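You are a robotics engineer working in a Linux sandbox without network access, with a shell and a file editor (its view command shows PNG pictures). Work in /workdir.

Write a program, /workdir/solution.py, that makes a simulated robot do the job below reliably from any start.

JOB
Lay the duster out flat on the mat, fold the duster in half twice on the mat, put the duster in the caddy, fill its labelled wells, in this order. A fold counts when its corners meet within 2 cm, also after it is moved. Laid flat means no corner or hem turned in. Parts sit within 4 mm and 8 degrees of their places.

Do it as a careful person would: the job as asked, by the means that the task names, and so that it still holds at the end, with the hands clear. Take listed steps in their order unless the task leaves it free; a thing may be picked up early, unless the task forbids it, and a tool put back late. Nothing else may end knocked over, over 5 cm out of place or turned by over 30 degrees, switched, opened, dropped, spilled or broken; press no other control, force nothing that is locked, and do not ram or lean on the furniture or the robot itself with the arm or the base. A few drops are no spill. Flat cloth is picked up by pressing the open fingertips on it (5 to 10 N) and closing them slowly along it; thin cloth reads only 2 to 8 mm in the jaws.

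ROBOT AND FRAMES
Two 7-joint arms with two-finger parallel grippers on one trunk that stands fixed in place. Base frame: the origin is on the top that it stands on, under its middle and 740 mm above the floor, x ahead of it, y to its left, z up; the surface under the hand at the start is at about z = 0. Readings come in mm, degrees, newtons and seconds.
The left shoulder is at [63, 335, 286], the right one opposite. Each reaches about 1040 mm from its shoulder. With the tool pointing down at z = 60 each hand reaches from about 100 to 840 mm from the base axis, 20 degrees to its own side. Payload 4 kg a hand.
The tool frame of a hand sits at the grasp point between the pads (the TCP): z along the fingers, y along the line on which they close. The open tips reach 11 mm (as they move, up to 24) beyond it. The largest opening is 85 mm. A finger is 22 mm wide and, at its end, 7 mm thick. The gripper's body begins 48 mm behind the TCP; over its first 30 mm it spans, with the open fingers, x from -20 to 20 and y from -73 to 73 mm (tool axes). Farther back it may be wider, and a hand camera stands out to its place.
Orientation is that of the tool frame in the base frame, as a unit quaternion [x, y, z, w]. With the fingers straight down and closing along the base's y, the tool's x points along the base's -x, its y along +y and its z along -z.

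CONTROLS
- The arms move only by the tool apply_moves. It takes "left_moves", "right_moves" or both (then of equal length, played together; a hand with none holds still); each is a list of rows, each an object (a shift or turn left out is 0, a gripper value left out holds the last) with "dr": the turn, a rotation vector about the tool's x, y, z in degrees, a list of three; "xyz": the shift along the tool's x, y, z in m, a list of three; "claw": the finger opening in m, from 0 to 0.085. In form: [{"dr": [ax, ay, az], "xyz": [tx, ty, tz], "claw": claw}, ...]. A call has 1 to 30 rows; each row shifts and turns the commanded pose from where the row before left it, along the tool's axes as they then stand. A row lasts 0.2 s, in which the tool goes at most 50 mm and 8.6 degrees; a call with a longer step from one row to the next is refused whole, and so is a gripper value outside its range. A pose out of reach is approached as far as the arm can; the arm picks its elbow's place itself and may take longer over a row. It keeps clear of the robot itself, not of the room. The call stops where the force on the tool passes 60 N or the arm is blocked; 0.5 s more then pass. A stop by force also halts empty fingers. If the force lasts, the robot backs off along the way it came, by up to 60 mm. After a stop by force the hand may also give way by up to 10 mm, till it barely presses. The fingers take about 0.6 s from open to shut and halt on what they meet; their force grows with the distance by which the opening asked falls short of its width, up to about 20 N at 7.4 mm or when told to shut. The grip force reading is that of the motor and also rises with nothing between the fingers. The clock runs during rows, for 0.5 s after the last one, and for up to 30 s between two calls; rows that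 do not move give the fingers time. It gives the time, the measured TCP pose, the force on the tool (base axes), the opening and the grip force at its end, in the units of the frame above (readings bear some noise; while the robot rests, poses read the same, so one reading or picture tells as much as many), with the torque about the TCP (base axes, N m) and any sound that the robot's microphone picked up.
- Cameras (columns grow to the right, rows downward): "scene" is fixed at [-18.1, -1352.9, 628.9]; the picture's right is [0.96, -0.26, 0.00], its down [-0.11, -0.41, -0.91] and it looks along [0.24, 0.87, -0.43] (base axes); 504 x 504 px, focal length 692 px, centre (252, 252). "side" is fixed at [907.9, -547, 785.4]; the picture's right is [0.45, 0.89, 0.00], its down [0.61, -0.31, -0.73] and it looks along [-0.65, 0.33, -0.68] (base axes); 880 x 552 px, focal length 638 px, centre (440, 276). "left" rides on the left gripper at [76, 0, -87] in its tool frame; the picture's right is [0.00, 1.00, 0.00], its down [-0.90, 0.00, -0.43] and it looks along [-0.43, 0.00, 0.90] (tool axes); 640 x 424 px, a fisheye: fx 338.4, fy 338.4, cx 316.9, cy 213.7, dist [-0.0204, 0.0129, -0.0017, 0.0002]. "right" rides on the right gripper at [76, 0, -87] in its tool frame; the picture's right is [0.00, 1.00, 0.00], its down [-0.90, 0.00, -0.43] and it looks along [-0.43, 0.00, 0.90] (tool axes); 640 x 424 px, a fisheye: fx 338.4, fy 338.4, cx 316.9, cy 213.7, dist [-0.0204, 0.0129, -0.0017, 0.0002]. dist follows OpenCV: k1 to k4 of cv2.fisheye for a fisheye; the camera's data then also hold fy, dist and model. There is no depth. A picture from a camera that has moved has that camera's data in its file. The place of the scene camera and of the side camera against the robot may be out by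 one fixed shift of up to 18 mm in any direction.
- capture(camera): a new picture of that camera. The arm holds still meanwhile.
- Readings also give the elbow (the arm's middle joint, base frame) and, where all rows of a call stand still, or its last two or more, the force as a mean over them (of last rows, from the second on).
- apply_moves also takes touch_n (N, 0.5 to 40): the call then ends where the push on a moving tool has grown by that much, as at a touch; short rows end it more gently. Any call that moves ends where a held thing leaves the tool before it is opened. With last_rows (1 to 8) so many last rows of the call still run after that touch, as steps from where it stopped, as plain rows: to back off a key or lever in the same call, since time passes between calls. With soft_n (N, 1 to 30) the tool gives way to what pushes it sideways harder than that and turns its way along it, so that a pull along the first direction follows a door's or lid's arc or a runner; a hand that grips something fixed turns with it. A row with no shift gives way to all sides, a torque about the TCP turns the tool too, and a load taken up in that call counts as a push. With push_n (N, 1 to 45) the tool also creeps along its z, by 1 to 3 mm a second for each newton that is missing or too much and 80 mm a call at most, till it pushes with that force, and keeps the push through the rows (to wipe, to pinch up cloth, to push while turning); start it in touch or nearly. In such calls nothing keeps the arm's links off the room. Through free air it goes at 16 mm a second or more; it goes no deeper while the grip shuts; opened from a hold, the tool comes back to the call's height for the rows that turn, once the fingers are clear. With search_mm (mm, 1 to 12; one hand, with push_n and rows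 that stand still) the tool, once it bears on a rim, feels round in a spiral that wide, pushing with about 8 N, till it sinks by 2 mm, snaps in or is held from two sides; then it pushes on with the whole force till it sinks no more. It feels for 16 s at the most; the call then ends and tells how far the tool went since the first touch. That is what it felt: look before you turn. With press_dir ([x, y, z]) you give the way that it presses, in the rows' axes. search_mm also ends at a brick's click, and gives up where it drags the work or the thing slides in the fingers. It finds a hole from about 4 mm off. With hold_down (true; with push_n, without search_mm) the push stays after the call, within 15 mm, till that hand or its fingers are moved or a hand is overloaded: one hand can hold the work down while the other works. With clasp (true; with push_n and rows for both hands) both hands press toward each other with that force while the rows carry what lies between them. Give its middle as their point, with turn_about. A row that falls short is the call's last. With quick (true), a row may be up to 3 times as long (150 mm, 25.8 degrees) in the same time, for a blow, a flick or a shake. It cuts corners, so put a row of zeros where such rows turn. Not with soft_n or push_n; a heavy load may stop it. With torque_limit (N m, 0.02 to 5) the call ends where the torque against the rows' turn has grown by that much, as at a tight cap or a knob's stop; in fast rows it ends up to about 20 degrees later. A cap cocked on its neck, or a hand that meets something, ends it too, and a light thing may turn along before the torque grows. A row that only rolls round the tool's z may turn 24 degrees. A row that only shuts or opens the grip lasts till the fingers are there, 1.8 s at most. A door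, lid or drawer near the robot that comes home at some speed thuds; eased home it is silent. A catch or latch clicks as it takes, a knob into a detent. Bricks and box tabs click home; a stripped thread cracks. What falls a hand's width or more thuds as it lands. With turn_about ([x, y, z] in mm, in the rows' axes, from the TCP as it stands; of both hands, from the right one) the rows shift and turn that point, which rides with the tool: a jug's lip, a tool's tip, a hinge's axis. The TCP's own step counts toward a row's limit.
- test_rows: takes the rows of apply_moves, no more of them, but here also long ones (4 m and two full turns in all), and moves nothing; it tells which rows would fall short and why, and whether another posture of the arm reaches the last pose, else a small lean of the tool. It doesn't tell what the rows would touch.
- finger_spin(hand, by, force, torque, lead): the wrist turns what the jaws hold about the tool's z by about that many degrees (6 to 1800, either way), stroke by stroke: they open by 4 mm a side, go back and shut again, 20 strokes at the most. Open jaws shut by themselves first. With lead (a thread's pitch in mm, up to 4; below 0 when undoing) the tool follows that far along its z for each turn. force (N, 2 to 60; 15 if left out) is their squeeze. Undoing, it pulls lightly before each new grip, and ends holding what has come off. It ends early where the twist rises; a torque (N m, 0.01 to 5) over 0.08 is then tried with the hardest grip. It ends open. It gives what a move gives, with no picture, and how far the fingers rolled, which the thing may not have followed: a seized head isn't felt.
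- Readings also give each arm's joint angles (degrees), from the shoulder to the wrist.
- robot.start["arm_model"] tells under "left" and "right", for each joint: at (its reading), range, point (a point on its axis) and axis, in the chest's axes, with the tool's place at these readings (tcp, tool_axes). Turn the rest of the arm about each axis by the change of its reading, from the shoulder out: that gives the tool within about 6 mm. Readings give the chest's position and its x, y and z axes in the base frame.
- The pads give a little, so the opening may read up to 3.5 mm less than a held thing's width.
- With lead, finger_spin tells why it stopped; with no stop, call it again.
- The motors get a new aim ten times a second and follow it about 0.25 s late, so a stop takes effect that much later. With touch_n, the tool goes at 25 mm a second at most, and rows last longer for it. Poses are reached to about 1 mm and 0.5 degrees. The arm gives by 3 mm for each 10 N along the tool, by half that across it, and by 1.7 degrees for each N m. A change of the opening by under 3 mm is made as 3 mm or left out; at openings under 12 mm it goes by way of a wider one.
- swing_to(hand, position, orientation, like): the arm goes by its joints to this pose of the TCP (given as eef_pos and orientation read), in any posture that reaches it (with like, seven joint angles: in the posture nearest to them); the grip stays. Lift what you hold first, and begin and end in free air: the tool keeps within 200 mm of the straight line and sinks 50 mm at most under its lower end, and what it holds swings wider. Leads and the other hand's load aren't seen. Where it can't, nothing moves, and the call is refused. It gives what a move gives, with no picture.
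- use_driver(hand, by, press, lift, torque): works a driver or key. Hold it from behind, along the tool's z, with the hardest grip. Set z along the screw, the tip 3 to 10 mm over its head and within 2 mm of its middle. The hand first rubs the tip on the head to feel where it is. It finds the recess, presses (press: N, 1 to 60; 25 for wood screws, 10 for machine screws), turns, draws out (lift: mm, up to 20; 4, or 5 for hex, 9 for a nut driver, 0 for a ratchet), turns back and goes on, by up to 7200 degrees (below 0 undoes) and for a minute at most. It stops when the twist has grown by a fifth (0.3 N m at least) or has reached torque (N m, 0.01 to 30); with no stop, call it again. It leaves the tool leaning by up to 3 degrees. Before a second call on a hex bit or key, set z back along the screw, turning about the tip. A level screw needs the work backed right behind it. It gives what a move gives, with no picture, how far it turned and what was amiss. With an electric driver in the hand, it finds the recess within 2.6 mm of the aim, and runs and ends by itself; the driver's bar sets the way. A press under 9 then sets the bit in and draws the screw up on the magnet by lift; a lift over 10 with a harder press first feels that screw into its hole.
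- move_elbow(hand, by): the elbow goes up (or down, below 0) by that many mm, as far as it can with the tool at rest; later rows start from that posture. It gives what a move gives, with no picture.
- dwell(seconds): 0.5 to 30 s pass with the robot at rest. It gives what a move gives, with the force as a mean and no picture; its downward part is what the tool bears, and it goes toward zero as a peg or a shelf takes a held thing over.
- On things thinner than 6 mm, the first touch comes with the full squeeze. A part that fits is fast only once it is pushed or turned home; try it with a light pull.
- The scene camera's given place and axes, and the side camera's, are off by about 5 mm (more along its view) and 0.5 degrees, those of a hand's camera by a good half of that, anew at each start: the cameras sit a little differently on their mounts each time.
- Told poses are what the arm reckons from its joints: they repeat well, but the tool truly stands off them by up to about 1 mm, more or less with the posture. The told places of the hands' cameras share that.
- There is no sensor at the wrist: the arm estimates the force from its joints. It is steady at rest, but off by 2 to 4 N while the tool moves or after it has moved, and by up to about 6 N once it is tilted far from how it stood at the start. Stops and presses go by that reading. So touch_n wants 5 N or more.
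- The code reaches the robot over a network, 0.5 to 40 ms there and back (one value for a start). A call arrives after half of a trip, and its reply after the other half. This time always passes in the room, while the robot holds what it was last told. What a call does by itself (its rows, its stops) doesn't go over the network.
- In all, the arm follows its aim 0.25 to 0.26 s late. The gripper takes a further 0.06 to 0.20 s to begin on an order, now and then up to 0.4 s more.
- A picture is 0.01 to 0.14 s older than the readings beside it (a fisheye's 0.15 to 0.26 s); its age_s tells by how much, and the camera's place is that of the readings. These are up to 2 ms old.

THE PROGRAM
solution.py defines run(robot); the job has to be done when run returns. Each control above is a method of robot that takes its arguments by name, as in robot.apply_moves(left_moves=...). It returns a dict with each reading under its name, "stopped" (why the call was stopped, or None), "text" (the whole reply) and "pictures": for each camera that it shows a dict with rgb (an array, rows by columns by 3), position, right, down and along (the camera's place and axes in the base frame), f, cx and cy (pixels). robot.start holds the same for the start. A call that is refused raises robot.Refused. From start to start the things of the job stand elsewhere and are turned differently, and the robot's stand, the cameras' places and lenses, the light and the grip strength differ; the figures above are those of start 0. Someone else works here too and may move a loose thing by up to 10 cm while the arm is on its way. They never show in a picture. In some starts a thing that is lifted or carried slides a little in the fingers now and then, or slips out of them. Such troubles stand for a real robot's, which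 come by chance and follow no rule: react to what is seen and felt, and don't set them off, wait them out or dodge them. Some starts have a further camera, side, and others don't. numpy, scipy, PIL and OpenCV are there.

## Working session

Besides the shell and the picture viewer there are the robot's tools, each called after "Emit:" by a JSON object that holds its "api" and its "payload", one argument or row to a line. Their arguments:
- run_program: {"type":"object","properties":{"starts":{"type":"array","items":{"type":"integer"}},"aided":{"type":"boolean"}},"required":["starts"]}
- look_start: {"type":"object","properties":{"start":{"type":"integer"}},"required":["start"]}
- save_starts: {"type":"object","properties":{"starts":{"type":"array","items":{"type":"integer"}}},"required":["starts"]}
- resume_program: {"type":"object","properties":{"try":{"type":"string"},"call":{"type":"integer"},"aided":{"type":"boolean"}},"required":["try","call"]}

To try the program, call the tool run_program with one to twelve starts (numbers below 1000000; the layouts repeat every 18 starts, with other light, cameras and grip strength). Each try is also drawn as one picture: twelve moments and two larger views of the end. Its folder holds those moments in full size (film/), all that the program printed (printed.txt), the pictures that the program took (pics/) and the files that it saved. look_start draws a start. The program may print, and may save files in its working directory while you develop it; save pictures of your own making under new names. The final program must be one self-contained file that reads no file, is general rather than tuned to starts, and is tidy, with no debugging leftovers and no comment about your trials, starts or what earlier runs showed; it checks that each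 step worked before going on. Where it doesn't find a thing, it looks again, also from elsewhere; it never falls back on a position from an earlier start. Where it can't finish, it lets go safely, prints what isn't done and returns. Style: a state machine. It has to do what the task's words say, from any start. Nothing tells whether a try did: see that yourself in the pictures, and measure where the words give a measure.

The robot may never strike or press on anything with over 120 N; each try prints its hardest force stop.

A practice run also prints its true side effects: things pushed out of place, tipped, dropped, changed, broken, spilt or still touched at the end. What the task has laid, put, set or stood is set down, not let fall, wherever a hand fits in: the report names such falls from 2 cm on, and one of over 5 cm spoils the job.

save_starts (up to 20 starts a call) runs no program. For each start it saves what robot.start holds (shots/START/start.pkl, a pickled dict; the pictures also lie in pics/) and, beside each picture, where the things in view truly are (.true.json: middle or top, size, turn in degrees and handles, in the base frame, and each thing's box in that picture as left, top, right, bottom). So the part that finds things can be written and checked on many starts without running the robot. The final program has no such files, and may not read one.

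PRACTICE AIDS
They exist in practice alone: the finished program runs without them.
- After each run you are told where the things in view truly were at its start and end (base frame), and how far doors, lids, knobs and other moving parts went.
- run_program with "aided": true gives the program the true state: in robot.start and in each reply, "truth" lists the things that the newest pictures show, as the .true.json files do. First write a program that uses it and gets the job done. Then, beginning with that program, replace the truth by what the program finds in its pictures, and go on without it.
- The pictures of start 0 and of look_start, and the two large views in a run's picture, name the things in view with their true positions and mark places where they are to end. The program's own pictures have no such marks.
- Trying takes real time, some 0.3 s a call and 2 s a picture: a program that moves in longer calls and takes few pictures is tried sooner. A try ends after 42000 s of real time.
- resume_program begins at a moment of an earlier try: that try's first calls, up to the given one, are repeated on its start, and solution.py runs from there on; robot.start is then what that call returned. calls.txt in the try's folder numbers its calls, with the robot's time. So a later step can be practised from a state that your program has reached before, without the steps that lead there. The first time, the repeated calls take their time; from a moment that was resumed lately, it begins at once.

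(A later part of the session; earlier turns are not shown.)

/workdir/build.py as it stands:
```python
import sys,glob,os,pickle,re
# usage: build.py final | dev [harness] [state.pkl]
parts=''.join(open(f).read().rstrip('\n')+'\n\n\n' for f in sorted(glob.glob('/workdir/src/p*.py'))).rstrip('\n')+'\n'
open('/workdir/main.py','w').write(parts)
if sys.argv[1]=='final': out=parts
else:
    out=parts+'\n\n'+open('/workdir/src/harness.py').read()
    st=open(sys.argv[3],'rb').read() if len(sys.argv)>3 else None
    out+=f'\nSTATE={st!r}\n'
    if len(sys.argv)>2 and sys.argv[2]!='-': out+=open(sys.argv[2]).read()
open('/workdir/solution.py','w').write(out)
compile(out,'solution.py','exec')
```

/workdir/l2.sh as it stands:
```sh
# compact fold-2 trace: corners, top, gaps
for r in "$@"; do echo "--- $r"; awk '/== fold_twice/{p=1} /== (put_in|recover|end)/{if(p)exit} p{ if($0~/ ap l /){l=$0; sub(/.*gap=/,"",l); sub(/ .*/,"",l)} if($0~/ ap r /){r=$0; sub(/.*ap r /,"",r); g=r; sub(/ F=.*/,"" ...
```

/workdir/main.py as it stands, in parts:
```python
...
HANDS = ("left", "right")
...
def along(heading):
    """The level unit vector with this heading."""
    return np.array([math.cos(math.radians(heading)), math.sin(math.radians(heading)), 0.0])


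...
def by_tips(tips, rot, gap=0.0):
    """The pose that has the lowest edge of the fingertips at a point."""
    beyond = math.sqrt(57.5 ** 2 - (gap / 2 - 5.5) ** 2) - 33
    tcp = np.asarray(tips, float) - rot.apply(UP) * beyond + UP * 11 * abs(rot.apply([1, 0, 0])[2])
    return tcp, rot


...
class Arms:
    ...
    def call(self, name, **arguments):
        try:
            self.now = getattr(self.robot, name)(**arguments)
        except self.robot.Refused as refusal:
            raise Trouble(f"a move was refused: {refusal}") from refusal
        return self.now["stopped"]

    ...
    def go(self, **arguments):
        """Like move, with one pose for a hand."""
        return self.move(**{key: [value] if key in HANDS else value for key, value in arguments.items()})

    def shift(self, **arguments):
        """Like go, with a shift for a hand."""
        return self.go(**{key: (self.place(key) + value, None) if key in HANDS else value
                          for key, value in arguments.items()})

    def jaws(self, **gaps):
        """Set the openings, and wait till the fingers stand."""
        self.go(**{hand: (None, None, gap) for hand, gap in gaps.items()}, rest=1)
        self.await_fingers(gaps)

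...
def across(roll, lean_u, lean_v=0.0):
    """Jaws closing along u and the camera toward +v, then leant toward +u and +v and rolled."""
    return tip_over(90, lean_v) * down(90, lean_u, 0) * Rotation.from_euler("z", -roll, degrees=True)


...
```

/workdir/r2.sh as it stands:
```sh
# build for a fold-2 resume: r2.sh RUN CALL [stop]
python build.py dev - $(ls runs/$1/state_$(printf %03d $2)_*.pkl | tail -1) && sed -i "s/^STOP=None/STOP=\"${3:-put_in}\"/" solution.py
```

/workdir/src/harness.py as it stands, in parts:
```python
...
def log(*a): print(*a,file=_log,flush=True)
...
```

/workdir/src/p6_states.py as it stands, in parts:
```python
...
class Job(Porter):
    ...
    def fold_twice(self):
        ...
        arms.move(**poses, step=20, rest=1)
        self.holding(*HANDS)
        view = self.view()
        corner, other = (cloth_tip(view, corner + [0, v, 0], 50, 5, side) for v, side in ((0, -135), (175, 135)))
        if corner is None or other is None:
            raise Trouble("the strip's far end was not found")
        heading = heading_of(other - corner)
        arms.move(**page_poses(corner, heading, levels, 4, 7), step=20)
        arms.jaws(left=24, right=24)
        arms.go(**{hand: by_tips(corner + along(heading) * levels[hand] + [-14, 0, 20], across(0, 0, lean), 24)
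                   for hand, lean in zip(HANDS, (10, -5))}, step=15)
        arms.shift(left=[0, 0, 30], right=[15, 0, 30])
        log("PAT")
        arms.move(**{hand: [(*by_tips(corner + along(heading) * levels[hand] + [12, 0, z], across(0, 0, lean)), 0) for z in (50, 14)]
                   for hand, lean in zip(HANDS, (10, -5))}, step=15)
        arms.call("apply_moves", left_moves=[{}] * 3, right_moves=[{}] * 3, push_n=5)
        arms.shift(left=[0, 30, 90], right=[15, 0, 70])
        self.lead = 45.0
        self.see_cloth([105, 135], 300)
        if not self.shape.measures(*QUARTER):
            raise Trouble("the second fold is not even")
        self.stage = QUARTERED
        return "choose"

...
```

View /workdir/a.png

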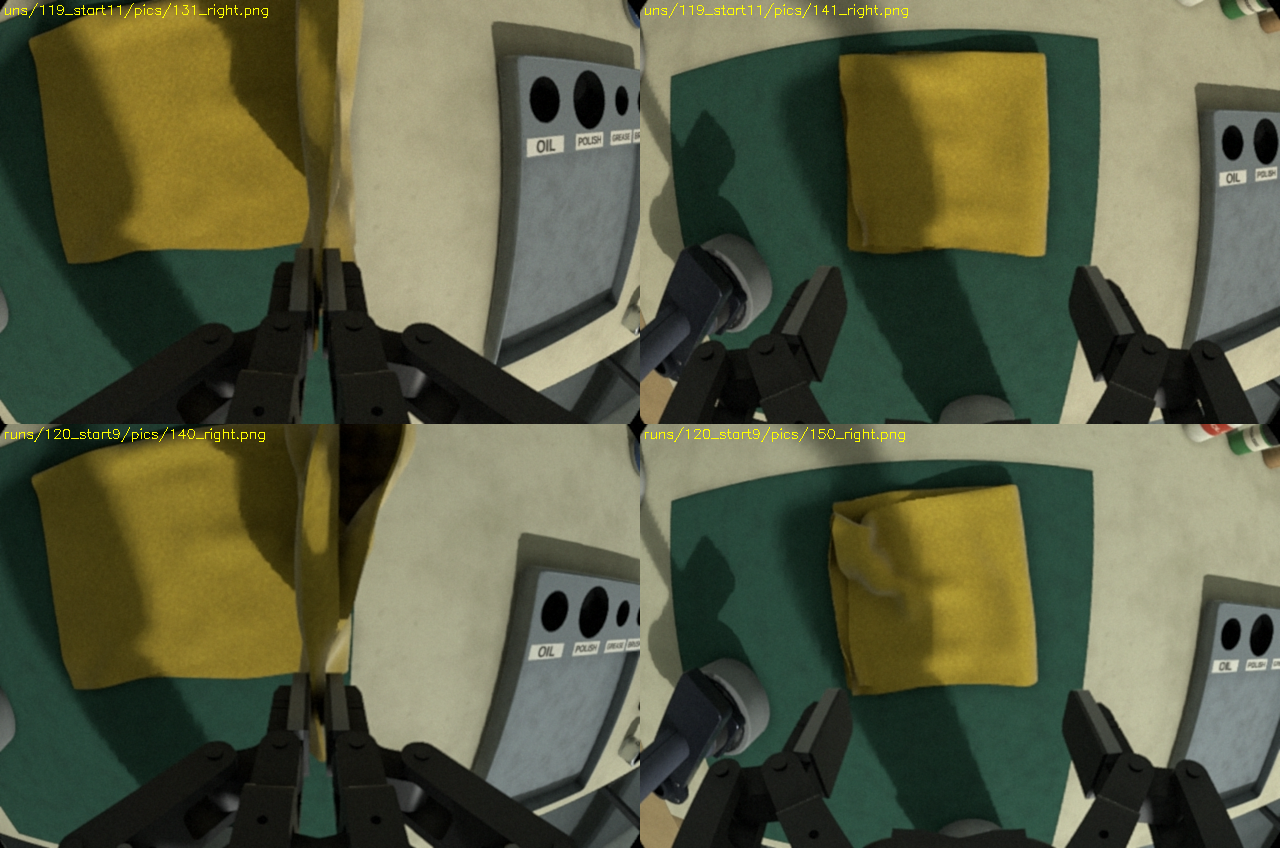

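```bash
cd /workdir && python - <<'E'
s=open('src/p6_states.py').read()
a=s.index('        arms.jaws(left=24, right=24)'); b=s.index('        self.lead = 45.0')
s=s[:a]+'''        arms.jaws(left=44, right=44)
        for out, z in ((36, 14), (5, 13), (-12, 13)):
            arms.go(**{hand: by_tips(corner + along(heading) * levels[hand] + [out, 0, z - 5], across(0, 5, lean), 44)
                       for hand, lean in zip(HANDS, (6, -1))}, step=10)
        log("PAT")
        arms.call("apply_moves", left_moves=[{}] * 10, right_moves=[{}] * 10, push_n=12)
        arms.shift(left=[0, 30, 90], right=[0, 0, 70])
'''+s[b:]
open('src/p6_states.py','w').write(s)
E
sh r2.sh 099_start11 100
```

```text
(no output)
```

Emit:
{"api": "resume_program", "payload": {
  "try": "099_start11",
  "call": 100,
  "aided": true
}}

```text
start 11: the program ran to its end; ended at 219 s after 15 calls; force stops 0; side effects: none; picture: runs/121_start11/film.png
truly, at the start (base frame, mm): duster middle [464.0, -454.0, 17.0], its own corners [[320.0, -486.0, 12.0], [483.0, -606.0, 5.0], [583.0, -480.0, 5.0], [428.0, -313.0, 5.0]], 35% lying open; mat top [110.0, -103.0, 2.0], turned 45.0 degrees; caddy top [461.0, -454.0, 4.0], turned 52.0 degrees; caddy middle [485.0, -423.0, 13.0], turned -38.0 degrees; tool oil dropper middle [174.0, -433.0, 54.0], turned -163.0 degrees; polish tin middle [370.0, -238.0, 23.0], turned 126.0 degrees; grease stick middle [277.0, -375.0, 40.0], turned 76.0 degrees; round brush middle [311.0, -289.0, 53.0], turned -53.0 degrees; deep twenty-four socket middle [584.0, -682.0, 33.0], turned -57.0 degrees; short thirty-two socket middle [524.0, -744.0, 19.0], turned 151.0 degrees; spark plug socket middle [641.0, -624.0, 32.0], turned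 -66.0 degrees; tall socket extension middle [638.0, -740.0, 63.0], turned -75.0 degrees; deep eighteen socket middle [576.0, -797.0, 33.0], turned 165.0 degrees; deep twenty-seven socket middle [698.0, -679.0, 33.0], turned -60.0 degrees; drive adaptor middle [705.0, -565.0, 20.0], turned -58.0 degrees; short twenty-four socket middle [756.0, -619.0, 19.0], turned 175.0 degrees
truly, at the end (base frame, mm): duster middle [254.0, -68.0, 7.0], its own corners [[129.0, -78.0, 5.0], [133.0, -74.0, 17.0], [143.0, -68.0, 18.0], [140.0, -76.0, 3.0]], 27% lying open; mat top [110.0, -103.0, 2.0], turned 45.0 degrees; caddy top [461.0, -453.0, 4.0], turned 52.0 degrees; caddy middle [484.0, -422.0, 13.0], turned -38.0 degrees; tool oil dropper middle [578.0, -127.0, 54.0], turned 167.0 degrees; polish tin middle [729.0, -316.0, 23.0], turned 126.0 degrees; grease stick middle [628.0, -179.0, 40.0], turned 17.0 degrees; round brush middle [682.0, -231.0, 53.0], turned -55.0 degrees
The job is done.
```

```bash
cd /workdir && sh r2.sh 099_start9 107
```

```text
(no output)
```

Emit:
{"api": "resume_program", "payload": {
  "try": "099_start9",
  "call": 107,
  "aided": true
}}

```text
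start 9: the program ran to its end; ended at 249 s after 15 calls; force stops 0; side effects: none; picture: runs/122_start9/film.png
truly, at the start (base frame, mm): duster middle [409.0, -511.0, 17.0], its own corners [[263.0, -524.0, 12.0], [407.0, -664.0, 5.0], [523.0, -552.0, 5.0], [393.0, -367.0, 5.0]], 35% lying open; mat top [110.0, -103.0, 2.0], turned 45.0 degrees; caddy top [407.0, -510.0, 4.0], turned 45.0 degrees; caddy middle [434.0, -483.0, 13.0], turned -45.0 degrees; tool oil dropper middle [206.0, -420.0, 54.0], turned -105.0 degrees; polish tin middle [362.0, -257.0, 23.0], turned 96.0 degrees; grease stick middle [258.0, -356.0, 40.0], turned -135.0 degrees; round brush middle [316.0, -374.0, 53.0], turned -57.0 degrees; short thirty-two socket middle [524.0, -744.0, 19.0], turned 151.0 degrees; deep twenty-four socket middle [584.0, -682.0, 33.0], turned -57.0 degrees; spark plug socket middle [641.0, -624.0, 32.0], turned -66.0 degrees; tall socket extension middle [638.0, -740.0, 63.0], turned -75.0 degrees; deep eighteen socket middle [576.0, -797.0, 33.0], turned 165.0 degrees; deep twenty-seven socket middle [698.0, -679.0, 33.0], turned -60.0 degrees; drive adaptor middle [705.0, -565.0, 20.0], turned -58.0 degrees; short twenty-four socket middle [756.0, -619.0, 19.0], turned 175.0 degrees
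truly, at the end (base frame, mm): duster middle [240.0, -70.0, 8.0], its own corners [[118.0, -95.0, 5.0], [120.0, -98.0, 16.0], [132.0, -93.0, 17.0], [128.0, -88.0, 3.0]], 27% lying open; mat top [110.0, -103.0, 2.0], turned 45.0 degrees; caddy top [407.0, -510.0, 4.0], turned 44.0 degrees; caddy middle [434.0, -483.0, 13.0], turned -46.0 degrees; tool oil dropper middle [596.0, -142.0, 54.0], turned -149.0 degrees; polish tin middle [716.0, -329.0, 23.0], turned 96.0 degrees; grease stick middle [647.0, -195.0, 40.0], turned 135.0 degrees; round brush middle [698.0, -245.0, 53.0], turned -57.0 degrees
The job is done.
```

```bash
cd /workdir && sh l2.sh $(ls runs | tail -2) | grep -v cloth_tip
```

```text
--- 121_start11
 [[-104,46,6],[256,44,2],[262,54,1],[-96,54,3]] D 366/366 top 17.0 L48.3 R48.3 [247.9 66.2 29.2]
 [[-104,46,6],[223,47,7],[223,56,3],[-96,54,3]] D 327/327 top 20.0 L4.8 R6.1 [223.9 66.7 27.2]
 [[6,30,6],[198,52,112],[198,61,108],[13,40,3]] D 194/220 top 125.0 L4.5 R4.5 [193.5 70.1 133.4]
 [[4,32,6],[42,37,24],[43,46,19],[11,40,3]] D 42/44 top 39.0 L4.5 R4.5 [38.4 55.5 44.6]
 [[4,32,7],[37,47,39],[40,54,29],[11,40,3]] D 43/48 top 39.0 L44.5 R44.5 [38.8 54.1 43.6]
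 [[4,32,7],[33,49,39],[37,57,32],[11,40,3]] D 41/48 top 39.0 L44.5 R44.5 [42.1 55.6 36.9]
 [[4,32,6],[10,38,23],[14,49,23],[11,40,3]] D 21/27 top 32.0 L44.5 R44.5 [11.5 55.4 34.6]
 [[4,32,5],[3,37,16],[5,49,16],[11,40,3]] D 17/20 top 25.0 L44.5 R44.5 [-5.8 55.6 35.5]
PAT
 [[-5,32,4],[-6,37,12],[-4,49,10],[2,40,3]] D 17/18 top 23.0 L47.4 R46.1 [-5.9 56.3 26.9]
 [[-4,31,5],[-4,37,17],[-1,48,18],[2,40,3]] D 17/22 top 23.0 L44.5 R44.5 [-6.4 55.7 94.7]
 cloth [[-5,32],[181,37],[162,225],[-18,216]] sides [186.3 189.5 180.1 184. ] area 0.254 blunt [14.2 12. 15.6 13.5]
--- 122_start9
 [[-101,45,5],[260,45,2],[268,53,1],[-93,53,3]] D 369/369 top 17.0 L48.4 R48.4 [251.9 72.3 29. ]
 [[-101,45,5],[235,51,4],[235,59,1],[-93,53,3]] D 336/336 top 27.0 L1.6 R8.0 [234.4 73.8 27.1]
 [[-2,19,4],[196,49,110],[195,58,107],[2,30,3]] D 201/227 top 129.0 L1.6 R6.0 [190.8 69.9 134.1]
 [[-3,20,4],[38,24,21],[38,34,18],[1,30,3]] D 43/46 top 40.0 L1.6 R6.0 [32.2 45.5 44.4]
 [[-2,19,4],[27,21,30],[34,31,24],[1,30,3]] D 38/43 top 37.0 L44.4 R44.0 [32.2 45.5 44.4]
 [[-3,20,4],[24,21,28],[31,31,24],[1,30,3]] D 36/41 top 34.0 L44.4 R44.0 [37.3 45. 36.3]
 [[-1,15,5],[20,16,27],[28,28,24],[1,25,3]] D 31/36 top 35.0 L44.4 R44.0 [5.7 44.5 35. ]
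 [[-1,13,5],[3,13,16],[5,25,14],[2,25,3]] D 13/18 top 53.0 L44.4 R44.0 [-11. 45.1 35. ]
PAT
 [[-1,13,4],[-1,12,7],[4,24,5],[2,25,3]] D 13/14 top 46.0 L46.0 R44.4 [-10.5 44.3 29.6]
 [[0,11,5],[4,11,16],[8,23,17],[2,23,3]] D 14/19 top 51.0 L44.4 R44.0 [-10.7 44.6 95.1]
 [[0,11,5],[4,11,16],[8,23,17],[2,23,3]] D 14/19 top 51.0 L85.2 R85.2 [103.7 81.2 198.2]
 cloth [[1,6],[182,45],[130,225],[-31,186]] sides [185.1 186.7 165.7 182.9] area 0.249 blunt [13.9 16.6 14.4 13. ]
```

```bash
cd /workdir && wc -l src/*.py harness.py build.py && cat src/p1_core.py
```

```text
  113 src/harness.py
  325 src/p1_core.py
  286 src/p2_view.py
  223 src/p3_items.py
  114 src/p4_cloth.py
  341 src/p5_job.py
  385 src/p6_states.py
   12 build.py
 1799 totalwc: harness.py: No such file or directory
```

```bash
cd /workdir && cat src/p6_states.py
```

```text
# ---------------------------------------------------------------- the job

FLAT_MIDDLE = (83.0, 46.0)                     # where the flat duster clears the robot's feet
STROKES = down(5, 16, 85), down(45, 28, 35), down(0), down(0, 5)      # how the hands reach its corners
LEFT_ASIDE = [-70, 270, 300], down(0), 85
STEPS = "spread", "lay_anew", "smooth", "fold_once", "fold_twice", "put_in", "fill"      # for each stage
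MOST_STEPS = 150
MOST_TROUBLES = 25


class Job(Porter):
    """The state machine.  Each state does one step, checks it and names the next state."""

    def run(self, state="survey"):
        troubles = collections.Counter()
        for _ in range(MOST_STEPS):
            try:
                state = getattr(self, state)()
            except Trouble as trouble:
                print(f"{state}: {trouble}")
                troubles[state] += 1
                if troubles[state] > (MOST_TROUBLES if state in ("park", "fill") else 4):
                    break
                state = "recover"
            if state == "done":
                break
        self.finish(state == "done")

    def survey(self):
        """Find the caddy, the mat and the items."""
        self.arms.frame = Frame()
        pictures = self.first_look()
        pictures.append(self.find_frame(pictures[-1]))
        self.arms.raise_elbow("left", 20)
        self.find_items([self.view(pictures[2]), self.view(pictures[-1])])
        return "choose"

    def choose(self):
        """Name the step that is due."""
        if self.to_park():
            return "park"
        return "check" if len(self.filled) == len(ITEMS) else STEPS[self.stage]

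    def recover(self):
        """Put down what the hands hold, and look where everything is."""
        self.clear_hands()
        if self.caddy is None:
            return "survey"
        views = [self.view_from(by_camera([420, 150, 360], down(-60, 5)), left=[LEFT_ASIDE]),
                 self.view_from(self.overhead([220, 60], 470))]
        self.check_caddy(views[1])
        self.find_items(views)
        if self.stage != STOWED:
            self.find_stage()
        return "choose"

    def check(self):
        """See that the duster lies in the tray and each item stands in its well."""
        views = [self.view_from(self.overhead(self.caddy.place(ahead, 60), 330)) for ahead in (-80, 40)]
        for name, item in ITEMS.items():
            top = dataclasses.replace(item, bands=item.bands[-1:] if name != "polish" else (("blue", 26, 46, 26, True),))
            score = find_standing(views, top, self.caddy.well(name), 8, lambda feet: Caddy.FLOOR)[2]
            if score < 0.15:
                self.filled.remove(name)
                raise Trouble(f"the {name} is not seen in its well")
        return "done"

    def finish(self, done):
        """Take the hands clear, and say what is left undone."""
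        try:
            self.clear_hands()
        except Trouble as trouble:
            print(f"the hands may not be clear: {trouble}")
        steps = {FLAT: "lay the duster flat", HALVED: "fold it once", QUARTERED: "fold it again",
                 STOWED: "put it in the caddy"}
        left = [step for stage, step in steps.items() if self.stage < stage]
        left += [f"put the {name} in its well" for name in Caddy.WELLS if name not in self.filled]
        print("The job is done." if done else "Not done: " + ", ".join(left or ["the last check"]) + ".")

    def clear_hands(self):
        """Set down an item or lay down the duster, open the hands and raise them."""
        arms = self.arms
        gripping = [hand for hand in HANDS if arms.gap(hand) > 0.7 and arms.now[hand + "_grip_force"] > 8]
        if "right" in gripping and arms.gap("right") > 18:
            arms.settle("right")
        elif gripping and self.stage < QUARTERED and max(arms.place(hand)[2] for hand in gripping) > 140:
            lowered = {"left": ([-20, 260, 40], down(0)), "right": ([0, 60, 40], down(0))}
            if "left" not in gripping:
                arms.go(left=LEFT_ASIDE, slack=60)
            elif "right" not in gripping:
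                arms.go(right=([330, -40, 300], down(0)), slack=60)
            arms.go(**{hand: lowered[hand] for hand in gripping}, step=25, slack=60)
        arms.jaws(**{hand: min(85, arms.gap(hand) + 22) for hand in HANDS})
        arms.go(**{hand: (at(arms.place(hand), max(HOVER + 30, arms.place(hand)[2])), None) for hand in HANDS},
                step=30, slack=60)

    # ---- the items

    def to_park(self):
        """The items that have to be stood somewhere else first."""
        return [name for name, (foot, axis) in self.places.items() if name not in self.filled
                and (axis[2] < 0.7 or foot[2] > 8 or in_the_way(foot) and self.stage != STOWED)]

    def park(self):
        """Stand one item that has fallen, or is in the duster's way, on a free place."""
        waiting = sorted(self.to_park(), key=lambda name: -self.places[name][0][1])
        for least, name in itertools.product((12, 1, -4), waiting):
            grasp = self.grasp_pose(name, least)
            if grasp:
                if self.sight(name, grasp):
                    self.stand_down(name, self.take(name, self.grasp_pose(name, least) or grasp))
                return "choose"
        raise Trouble(f"the {waiting[0]} cannot be reached")

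    def fill(self):
        """Stand the next item in its well."""
        name = next(name for name in Caddy.WELLS if name not in self.filled)
        grasp = self.grasp_pose(name, 3, for_well=True)
        for_well = grasp is not None
        grasp = grasp or self.grasp_pose(name, 1) or self.grasp_pose(name, -4)
        if grasp is None:
            raise Trouble(f"the {name} cannot be reached")
        if self.sight(name, grasp):
            hold = self.take(name, self.grasp_pose(name, 1, for_well) or grasp)
            if not for_well:
                self.stand_down(name, hold)
            elif self.insert(name, hold):
                self.filled.append(name)
        return "choose"

    # ---- looking at the duster

    def holding(self, *hands):
        for hand in hands:
            if self.arms.gap(hand) < 0.7:
                raise Trouble(f"the {hand} hand has no cloth")

    def see_cloth(self, middle, height, reach=300):
        """Take the left hand aside and look down on the duster."""
        view = self.view_from(self.overhead(middle, height), left=[LEFT_ASIDE])
        for hand in HANDS:
            self.arms.raise_elbow(hand, 20)
        self.shape = find_cloth(view, at(middle, 0), reach, MAT_TOP + 3)
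        if self.shape is None:
            raise Trouble("the duster was not found")

    def overhang(self):
        """How far the duster, as last seen, reaches over the tray's walls."""
        return np.abs(self.caddy.local(self.shape.outline)[:, :2]).max() - Caddy.TRAY

    def find_stage(self):
        """Look for the duster on the whole bench and tell from its shape how far it has got."""
        self.see_cloth([280, 30], 500, 480)
        if self.stage == HEAPED and self.overhang() < 60:
            return
        self.see_cloth(np.clip(self.shape.middle[:2], [90, -60], [520, 135]), 480 if self.stage < HALVED else 360, 380)
        if self.stage >= HALVED and self.shape.measures(*QUARTER):
            self.stage = STOWED if self.overhang() < 3 else QUARTERED
        elif self.stage >= FLAT and self.shape.measures(*HALF):
            self.stage = HALVED
        else:
            self.stage = OPEN if self.shape.lies_open() else RUMPLED

    def tray_corners(self):
        """Look into the tray; give the duster's two corners on the mat's side in the tray's frame."""
        for _ in range(2):
            view = self.view_from(by_camera(self.caddy.place(-20, 30, 300), down(self.caddy.heading + 15, -12)))
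            if self.check_caddy(view):
                break
        caddy = self.caddy
        tips = [cloth_tip(view, caddy.place(-85, side * 85), 62, 8, caddy.heading + side * 135) for side in (1, -1)]
        if any(tip is None for tip in tips):
            raise Trouble("the duster's corners were not found")
        return [caddy.local(tip) for tip in tips]

    # ---- laying it flat

    def spread(self):
        """Lift the duster out of the tray by two neighbouring corners and lay it out."""
        arms = self.arms
        left, right = self.tray_corners()
        arms.raise_elbow("right", 20)
        caddy = self.caddy
        place = caddy.place(max(right[0] + 18, -92), max(right[1] + 22, -85), 8)
        rot = down(caddy.heading + 20, 10, caddy.heading)
        arms.move(right=[(*by_tips(place + UP * 60, rot, 24), 24), by_tips(place, rot, 24)])
        arms.pinch(["right"], 24, 7)
        self.holding("right")
        reach = CLOTH - 24 - (caddy.local(place)[1] - right[1])
        for lean in range(14, 36, 4):
            rot = down(caddy.heading, -lean)
            off_wall = 2 + 11 / math.cos(math.radians(lean)) + 22 * math.tan(math.radians(lean))
            place = caddy.place(max(left[0] + 12, off_wall - Caddy.TRAY), min(left[1] - 22, 80), 8)
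            if arms.reaches("left", (at(place, 100), rot)):
                break
        reach -= left[1] - caddy.local(place)[1] + 4
        arms.move(left=[(place + [-110, 50, 200], rot, 38), by_tips(place + UP * 60, rot, 38), by_tips(place, rot, 38)])
        arms.pinch(["left"], 38, 7)
        self.holding(*HANDS)
        arms.shift(left=UP * 75, right=UP * 75, step=25, rest=2)
        self.holding(*HANDS)
        level = (arms.place("left") + arms.place("right"))[1] / 2
        arms.move(step=30, rest=5, **both([
            side_by_side([370, 0.7 * level + 15, 206], -90, 220, down(0, -22), down(20, 10, 0)),
            side_by_side([345, 0.3 * level + 50, 336], -90, reach - 25, down(0, -26), down(22)),
            side_by_side([330, 75, 396], -90, reach - 4, *HANGING)]))
        return self.lay_out(reach)

    def lay_anew(self):
        """Take a duster that lies badly by the ends of one hem and lay it out again."""
        arms = self.arms
        ends = self.shape.neighbours()
        if ends is None:
            raise Trouble("no corners of the duster were found")
        poses = {hand: by_tips(at(end, 6), down(0), 30) for hand, end in zip(("right", "left"), ends)}
        free = [hand for hand, pose in poses.items() if arms.reaches(hand, pose) and self.room_at(pose, None, 30) > -26
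                and self.caddy.distance(pose[0]) > 35]
        if not free:
            raise Trouble("the duster's corners cannot be reached")
        arms.move(**{hand: [(at(poses[hand][0], 190), down(0), 30 * (len(free) - 1)), poses[hand]] for hand in free})
        if len(free) == 1:
            hand, = free
            way = at({"left": [-40, 325], "right": [60, 100]}[hand] - poses[hand][0][:2], 0)
            arms.drag(**{hand: unit(way) * min(130, np.linalg.norm(way))})
            arms.shift(**{hand: UP * 130})
            self.see_cloth([110, 100], 500, 380)
            return "lay_anew"
        arms.pinch(HANDS, 30)
        arms.shift(left=UP * 60, right=UP * 60, step=25, rest=2)
        self.holding(*HANDS)
        width = min(max(span(*ends) - 8, 200), CLOTH - 54)
        arms.move(step=30, **both([side_by_side([120, 110, 190], -90, width, down(-15, 10, 180), down(20, 10, 100)),
                                   side_by_side([330, 75, 396], -90, width, *HANGING)]))
        arms.move(touch_n=8, rest=4, **both([side_by_side([330, 75, 396], -90, CLOTH - 52, *HANGING)]))
        tips = [place + rot.apply(UP) * 24 for place, rot in map(arms.pose, HANDS)]
        return self.lay_out(span(*tips))

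    def lay_out(self, reach):
        """Lower the hanging duster onto its hem and draw it down over the mat."""
        arms = self.arms
        self.holding(*HANDS)
        arms.move(step=25, **both([
            side_by_side([330, 75, 341], -90, reach - 4, down(-10, 26, 175), down(25, 5, 90)),
            side_by_side([280, 72, 296], -90, reach, down(-10, 22, 175), down(28, 12, 100)),
            side_by_side([95, 65, 146], -90, reach + 3, down(-15, 10, 180), down(35, 25, 100))]))
        arms.move(step=20, **both([side_by_side([-62, 50, 12], -90, reach, down(-20, 5, 90), down(30, 15, 85))]))
        arms.jaws(left=35, right=35)
        arms.shift(left=[10, 10, 120], right=[10, -5, 120])
        self.see_cloth([90, 45], 480)
        if not self.shape.lies_open():
            raise Trouble("the duster does not lie open")
        self.stage = OPEN
        return "choose"

    def smooth(self):
        """Draw opposite corners to their places with the fingertips, till the duster lies flat and square."""
        arms = self.arms
        ready = {"right": ([135, 20, 150], down(45, 15, 85), 0), "left": ([0, 250, 170], down(0), 0)}
        for _ in range(7):
            corners = self.shape.corners
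            shifts = at(FLAT_MIDDLE, corners[0, 2]) + OUTWARD * (CLOTH / 2 - 2) - corners
            misses = np.linalg.norm(shifts, axis=1)
            if self.shape.measures(CLOTH - 4, CLOTH - 4, 6) and misses.max() < 13:
                self.stage = FLAT
                return "choose"
            if not self.shape.lies_open():
                break
            pair = dict(zip(("right", "left"), (0, 2) if misses[::2].max() > misses[1::2].max() else (1, 3)))
            poses = {hand: by_tips(at(corners[i] - OUTWARD[i] * [24, 15, 0], 6), STROKES[i]) for hand, i in pair.items()}
            arms.move(**{hand: [ready[hand], (pose[0] + UP * 70, pose[1]), pose] for hand, pose in poses.items()})
            arms.drag(**{hand: shifts[i] * min(1, 60 / misses[i]) for hand, i in pair.items()})
            arms.move(**{hand: [(arms.place(hand) + UP * 80, None), ready[hand]] for hand in HANDS})
            self.see_cloth([90, 45], 480)
        print("smooth: the duster does not lie flat")
        self.stage = RUMPLED
        return "choose"

    # ---- folding it and putting it away

    def fold_once(self):
        """Lift the duster by the ends of its middle line and lay the two halves down together."""
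        arms, corners = self.arms, self.shape.corners
        ends = (corners[0] + corners[3]) / 2, (corners[1] + corners[2]) / 2
        middle, heading, distance = sum(ends) / 2, heading_of(ends[1] - ends[0]), span(*ends) - 56
        rot = down(heading)
        places = [middle + along(heading) * side * distance / 2 for side in (-1, 1)]
        arms.go(right=(at(places[1], 170), rot, 36), left=(at(places[0] + [15, 60, 0], 190), rot, 36))
        arms.go(**{hand: by_tips(at(place, 6), rot, 36) for hand, place in zip(HANDS, places)})
        arms.pinch(HANDS, 36)
        self.holding(*HANDS)

        def line(*places):
            return both(side_by_side(place, 0, distance - 2, down(0), down(0)) for place in np.array(places, float))

        arms.move(step=25, rest=4, **line((90, middle[1], 100), (90, middle[1], 195)))
        self.holding(*HANDS)
        arms.move(step=20, **line((90, 15, 195), (90, 20, 170), (88, 60, 150), (86, 90, 120),
                                  (84, 150, 65), (84, 208, 12)))
        arms.jaws(left=36, right=36)
        arms.shift(left=UP * 90, right=UP * 90)
        self.see_cloth([90, 135], 330)
        if not self.shape.measures(*HALF):
            raise Trouble("the first fold is not even")
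        self.stage = HALVED
        return "choose"

    def take_strip_end(self):
        """Push the strip's near end up between the fingers, at its hems and at its fold; give where the hands hold it."""
        arms, corners = self.arms, self.shape.corners
        outward = heading_of(corners[2] + corners[1] - corners[3] - corners[0])
        levels = {"left": span(corners[1], corners[2]) - 10, "right": 24.0}
        places = {hand: self.shape.end_at(corners[1, 1] + level) - along(outward) * 17 for hand, level in levels.items()}
        rots = {hand: tip_over(90, lean) * down(88 + outward, 8, outward) for hand, lean in zip(HANDS, (5, -1))}

        def over(hand, height, aside=0):
            return *by_tips(places[hand] + [0, aside, height], rots[hand], 48), 48

        arms.move(left=[([90, 250, 220], down(60), 48), over("left", 100, 15), over("left", 40), over("left", 9)],
                  right=[over("right", 120), over("right", 100), over("right", 40), over("right", 9)])
        arms.pinch(HANDS, 48, inward=-along(outward))
        if arms.gap("right") < 2.8:
            raise Trouble("the right hand has not got both layers")
        return levels, heading_of(places["left"] - places["right"])

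    def fold_twice(self):
        """Hold the strip's near end by both corners and turn it over onto the far end."""
        arms = self.arms
        levels, heading = self.take_strip_end()
        corner = np.array([20.0, self.shape.corners[0, 1] + 4, 0.0])
        self.holding(*HANDS)
        poses = page_poses(corner, 90, levels, 0, 4)
        poses["left"][0] = poses["left"][0][0] + [150 * along(heading)[0], 0, 0], poses["left"][0][1]
        arms.move(**poses, step=20, rest=1)
        self.holding(*HANDS)
        view = self.view()
        corner, other = (cloth_tip(view, corner + [0, v, 0], 50, 5, side) for v, side in ((0, -135), (175, 135)))
        if corner is None or other is None:
            raise Trouble("the strip's far end was not found")
        heading = heading_of(other - corner)
        arms.move(**page_poses(corner, heading, levels, 4, 7), step=20)
        arms.jaws(left=44, right=44)
        for out, z in ((36, 14), (5, 13), (-12, 13)):
            arms.go(**{hand: by_tips(corner + along(heading) * levels[hand] + [out, 0, z - 5], across(0, 5, lean), 44)
                       for hand, lean in zip(HANDS, (6, -1))}, step=10)
        log("PAT")
        arms.call("apply_moves", left_moves=[{}] * 10, right_moves=[{}] * 10, push_n=12)
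        arms.shift(left=[0, 30, 90], right=[0, 0, 70])
        self.lead = 45.0
        self.see_cloth([105, 135], 300)
        if not self.shape.measures(*QUARTER):
            raise Trouble("the second fold is not even")
        self.stage = QUARTERED
        return "choose"

    def put_in(self):
        """Take the folded duster by its closed corner, which ties all the layers, and draw it into the tray."""
        arms, shape = self.arms, self.shape
        self.check_caddy(self.view_from(self.overhead(self.caddy.place(-90, 130), 300)))
        caddy = self.caddy
        corner = shape.corners[np.argmax(shape.corners @ along(self.lead))]
        outward = heading_of(corner - shape.middle) - 45
        place = at(corner - along(outward) * 10 - along(outward + 90) * 20, 0 if caddy.distance(corner) > 0 else 4)
        rot = down(outward + 90, 12, outward)
        arms.move(right=[(*by_tips(place + UP * 90, rot, 52), 52), by_tips(place + UP * 14, rot, 52)])
        arms.pinch(["right"], 52, inward=-along(outward))
        way = [(np.array([205.0, 195, 30]), -10), (np.array([255.0, 145, 40]), -30)]
        way += [(caddy.place(ahead, left, z), caddy.heading + turn) for ahead, left, z, turn in INTO_TRAY]
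        onward = along(caddy.heading - 45)
        way = [step for step in way[:-1] if (step[0] - place) @ onward > 20] + way[-1:]
        for part in way[:2], way[2:-3], way[2:][-3:]:
            self.holding("right")
            if part:
                arms.move(right=[by_tips(tips, down(turn + 90, 18, turn)) for tips, turn in part], step=20)
                self.lead = 22 + part[-1][1] * 0.75 if arms.gap("right") > 0.7 else self.lead - 15
        arms.jaws(right=25)
        arms.shift(right=along(caddy.heading - 90) * 15 + UP * 80)
        self.see_cloth(caddy.place(0, 30)[:2], 330, 250)
        if self.overhang() > 3 or not self.shape.measures(*QUARTER):
            raise Trouble("the duster does not lie folded in the tray")
        self.stage = STOWED
        return "choose"


def run(robot):
    Job(robot).run()
```

```bash
cd /workdir && cat src/p4_cloth.py
```

```text
# ---------------------------------------------------------------- the duster

OUTWARD = np.array([[-1.0, -1, 0], [1, -1, 0], [1, 1, 0], [-1, 1, 0]])      # toward each corner
HALF = CLOTH, CLOTH / 2 - 6, 18                   # the folded duster's length and width, and their tolerance
QUARTER = CLOTH / 2 - 2, CLOTH / 2 - 2, 19


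class Shape:
    """The duster's outline from above, with its corners at (-u, -v), (+u, -v), (+u, +v) and (-u, +v)."""

    def __init__(self, area, outline):
        self.area, self.outline = area, outline
        turn = wrap(cv2.minAreaRect(outline[:, :2].astype(np.float32))[2], 90)
        diagonals = Rotation.from_euler("z", turn, degrees=True).apply(unit(OUTWARD))
        corners, bluntness = [], []
        for diagonal in diagonals:
            depth = (outline @ diagonal).max() - outline @ diagonal
            corners.append(outline[depth < 1.5].mean(0) + diagonal * 2)
            bluntness.append(np.ptp(outline[depth < 6] @ np.cross(UP, diagonal)))
        self.corners, self.bluntness = np.array(corners), np.array(bluntness)
        self.middle = self.corners.mean(0)
        self.sides = np.linalg.norm(np.roll(self.corners, -1, 0) - self.corners, axis=1)

    def measures(self, length, width, tolerance):
        """Whether it is a whole rectangle of this size along u and v."""
        return (np.abs(self.sides - [length, width] * 2).max() < tolerance
                and self.area > 0.9 * (length - tolerance / 2) * (width - tolerance / 2))

    def lies_open(self):
        """Whether it lies in one layer on the mat, with no corner turned in."""
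        return (self.measures(CLOTH, CLOTH, 50) and span(self.middle, (90, 60)) < 110
                and not np.any((self.bluntness > 23) & (np.minimum(self.sides, np.roll(self.sides, 1)) < CLOTH - 42)))

    def end_at(self, level):
        """The point of the outline that lies farthest toward +u, within a finger's width of a value of v."""
        return np.array([self.outline[np.abs(self.outline[:, 1] - level) < 11, 0].max(), level, 0.0])

    def neighbours(self):
        """Places just inside the two points that look most like the ends of one hem; the right one first."""
        steps = np.linalg.norm(np.roll(self.outline, -1, 0) - self.outline, axis=1)
        marks = np.arange(0, steps.sum(), 3.0)
        points = self.outline[np.searchsorted(np.cumsum(steps), marks)]
        back, ahead = (unit(np.roll(points, shift, 0) - points) for shift in (11, -11))
        angles = np.degrees(np.arccos(np.clip((back * ahead).sum(1), -1, 1)))
        places = points + unit(back + ahead) * 33
        contour = self.outline[:, :2].astype(np.float32)
        tips = [i for i in np.flatnonzero(angles == ndimage.minimum_filter1d(angles, 21, mode="wrap"))
                if angles[i] < 150 and cv2.pointPolygonTest(contour, places[i, :2].tolist(), True) > 8]

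        def cost(pair):
            one, other = pair
            hem = abs(wrap(marks[one] - marks[other], steps.sum()))
            return (np.abs(angles[list(pair)] - 88).sum() + 0.3 * abs(hem - CLOTH)
                    + 0.1 * abs(span(points[one], points[other]) - CLOTH) + 0.04 * (points[one] + points[other])[0])

        pairs = [pair for pair in itertools.combinations(tips, 2) if 150 < span(*places[list(pair)]) < CLOTH - 25]
        return sorted(places[list(min(pairs, key=cost))], key=lambda place: place @ along(115)) if pairs else None


def cloth_mask(plan):
    mask = tidy(is_cloth(plan.rgb), 3)
    return cv2.morphologyEx(mask.astype(np.uint8), cv2.MORPH_CLOSE, np.ones((5, 5), np.uint8)) > 0


def find_cloth(view, middle, reach, z):
    """The shape of the duster, lying at about height z, or None."""
    plan = Plan(view, middle, reach, z)
    patches = plan.outlines(cloth_mask(plan))
    return Shape(*patches[0]) if patches and patches[0][0] > 6000 else None


def cloth_tip(view, middle, reach, z, heading):
    """The point of the duster near a place that lies farthest toward a heading, or None."""
    plan = Plan(view, middle, reach, z, 0.7)
    patches = [points for area, points in plan.outlines(cloth_mask(plan)) if area > 200]
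    if not patches:
        return None
    points = np.vstack(patches)
    tip = points[np.argmax(points @ along(heading))]
    return tip if np.abs(tip - middle)[:2].max() < reach - 3 else None


def across(roll, lean_u, lean_v=0.0):
    """Jaws closing along u and the camera toward +v, then leant toward +u and +v and rolled."""
    return tip_over(90, lean_v) * down(90, lean_u, 0) * Rotation.from_euler("z", -roll, degrees=True)


HANGING = down(-10, 28, 175), down(25, 5, 90)      # the left and the right hand, holding the duster up

# The folded duster's way into the tray: its closed corner's place in the tray's frame, and the turn.
INTO_TRAY = (-150, 150, 55, -60), (-90, 95, 65, -80), (-30, 38, 65, -90), (30, -20, 55, -90), (70, -58, 22, -90)

# The second fold turns the strip's end over like a page.  Each entry gives the fingertips' distance
# from the end that lies still, their height, and the right hand's arguments of across.
PAGE = ((312, 38, -10, 15, -6), (282, 68, -5, 10, -6), (238, 96, 0, 0, -6), (180, 110, 0, -8, -6),
        (118, 98, 0, -12, -6), (64, 60, 0, -12, -5), (38, 20, 0, -10, -5))


def page_poses(corner, heading, levels, first, last):
    """Poses on a part of the way over, given the still end's corner and heading and the hands' distances along it."""
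    return {hand: [by_tips(at(corner + along(heading) * levels[hand] + along(heading - 90) * out, z),
                           across(*angles) if hand == "right" else across(0, -7, 10))
                   for out, z, *angles in PAGE[first:last]] for hand in HANDS}


def side_by_side(middle, heading, distance, left, right):
    """Poses for the two hands' fingertips on a level line, the right one toward the heading."""
    half = along(heading) * distance / 2
    return by_tips(middle - half, left), by_tips(middle + half, right)


def both(pairs):
    """Pairs of poses as the arguments of a move."""
    return dict(zip(HANDS, map(list, zip(*pairs))))
```

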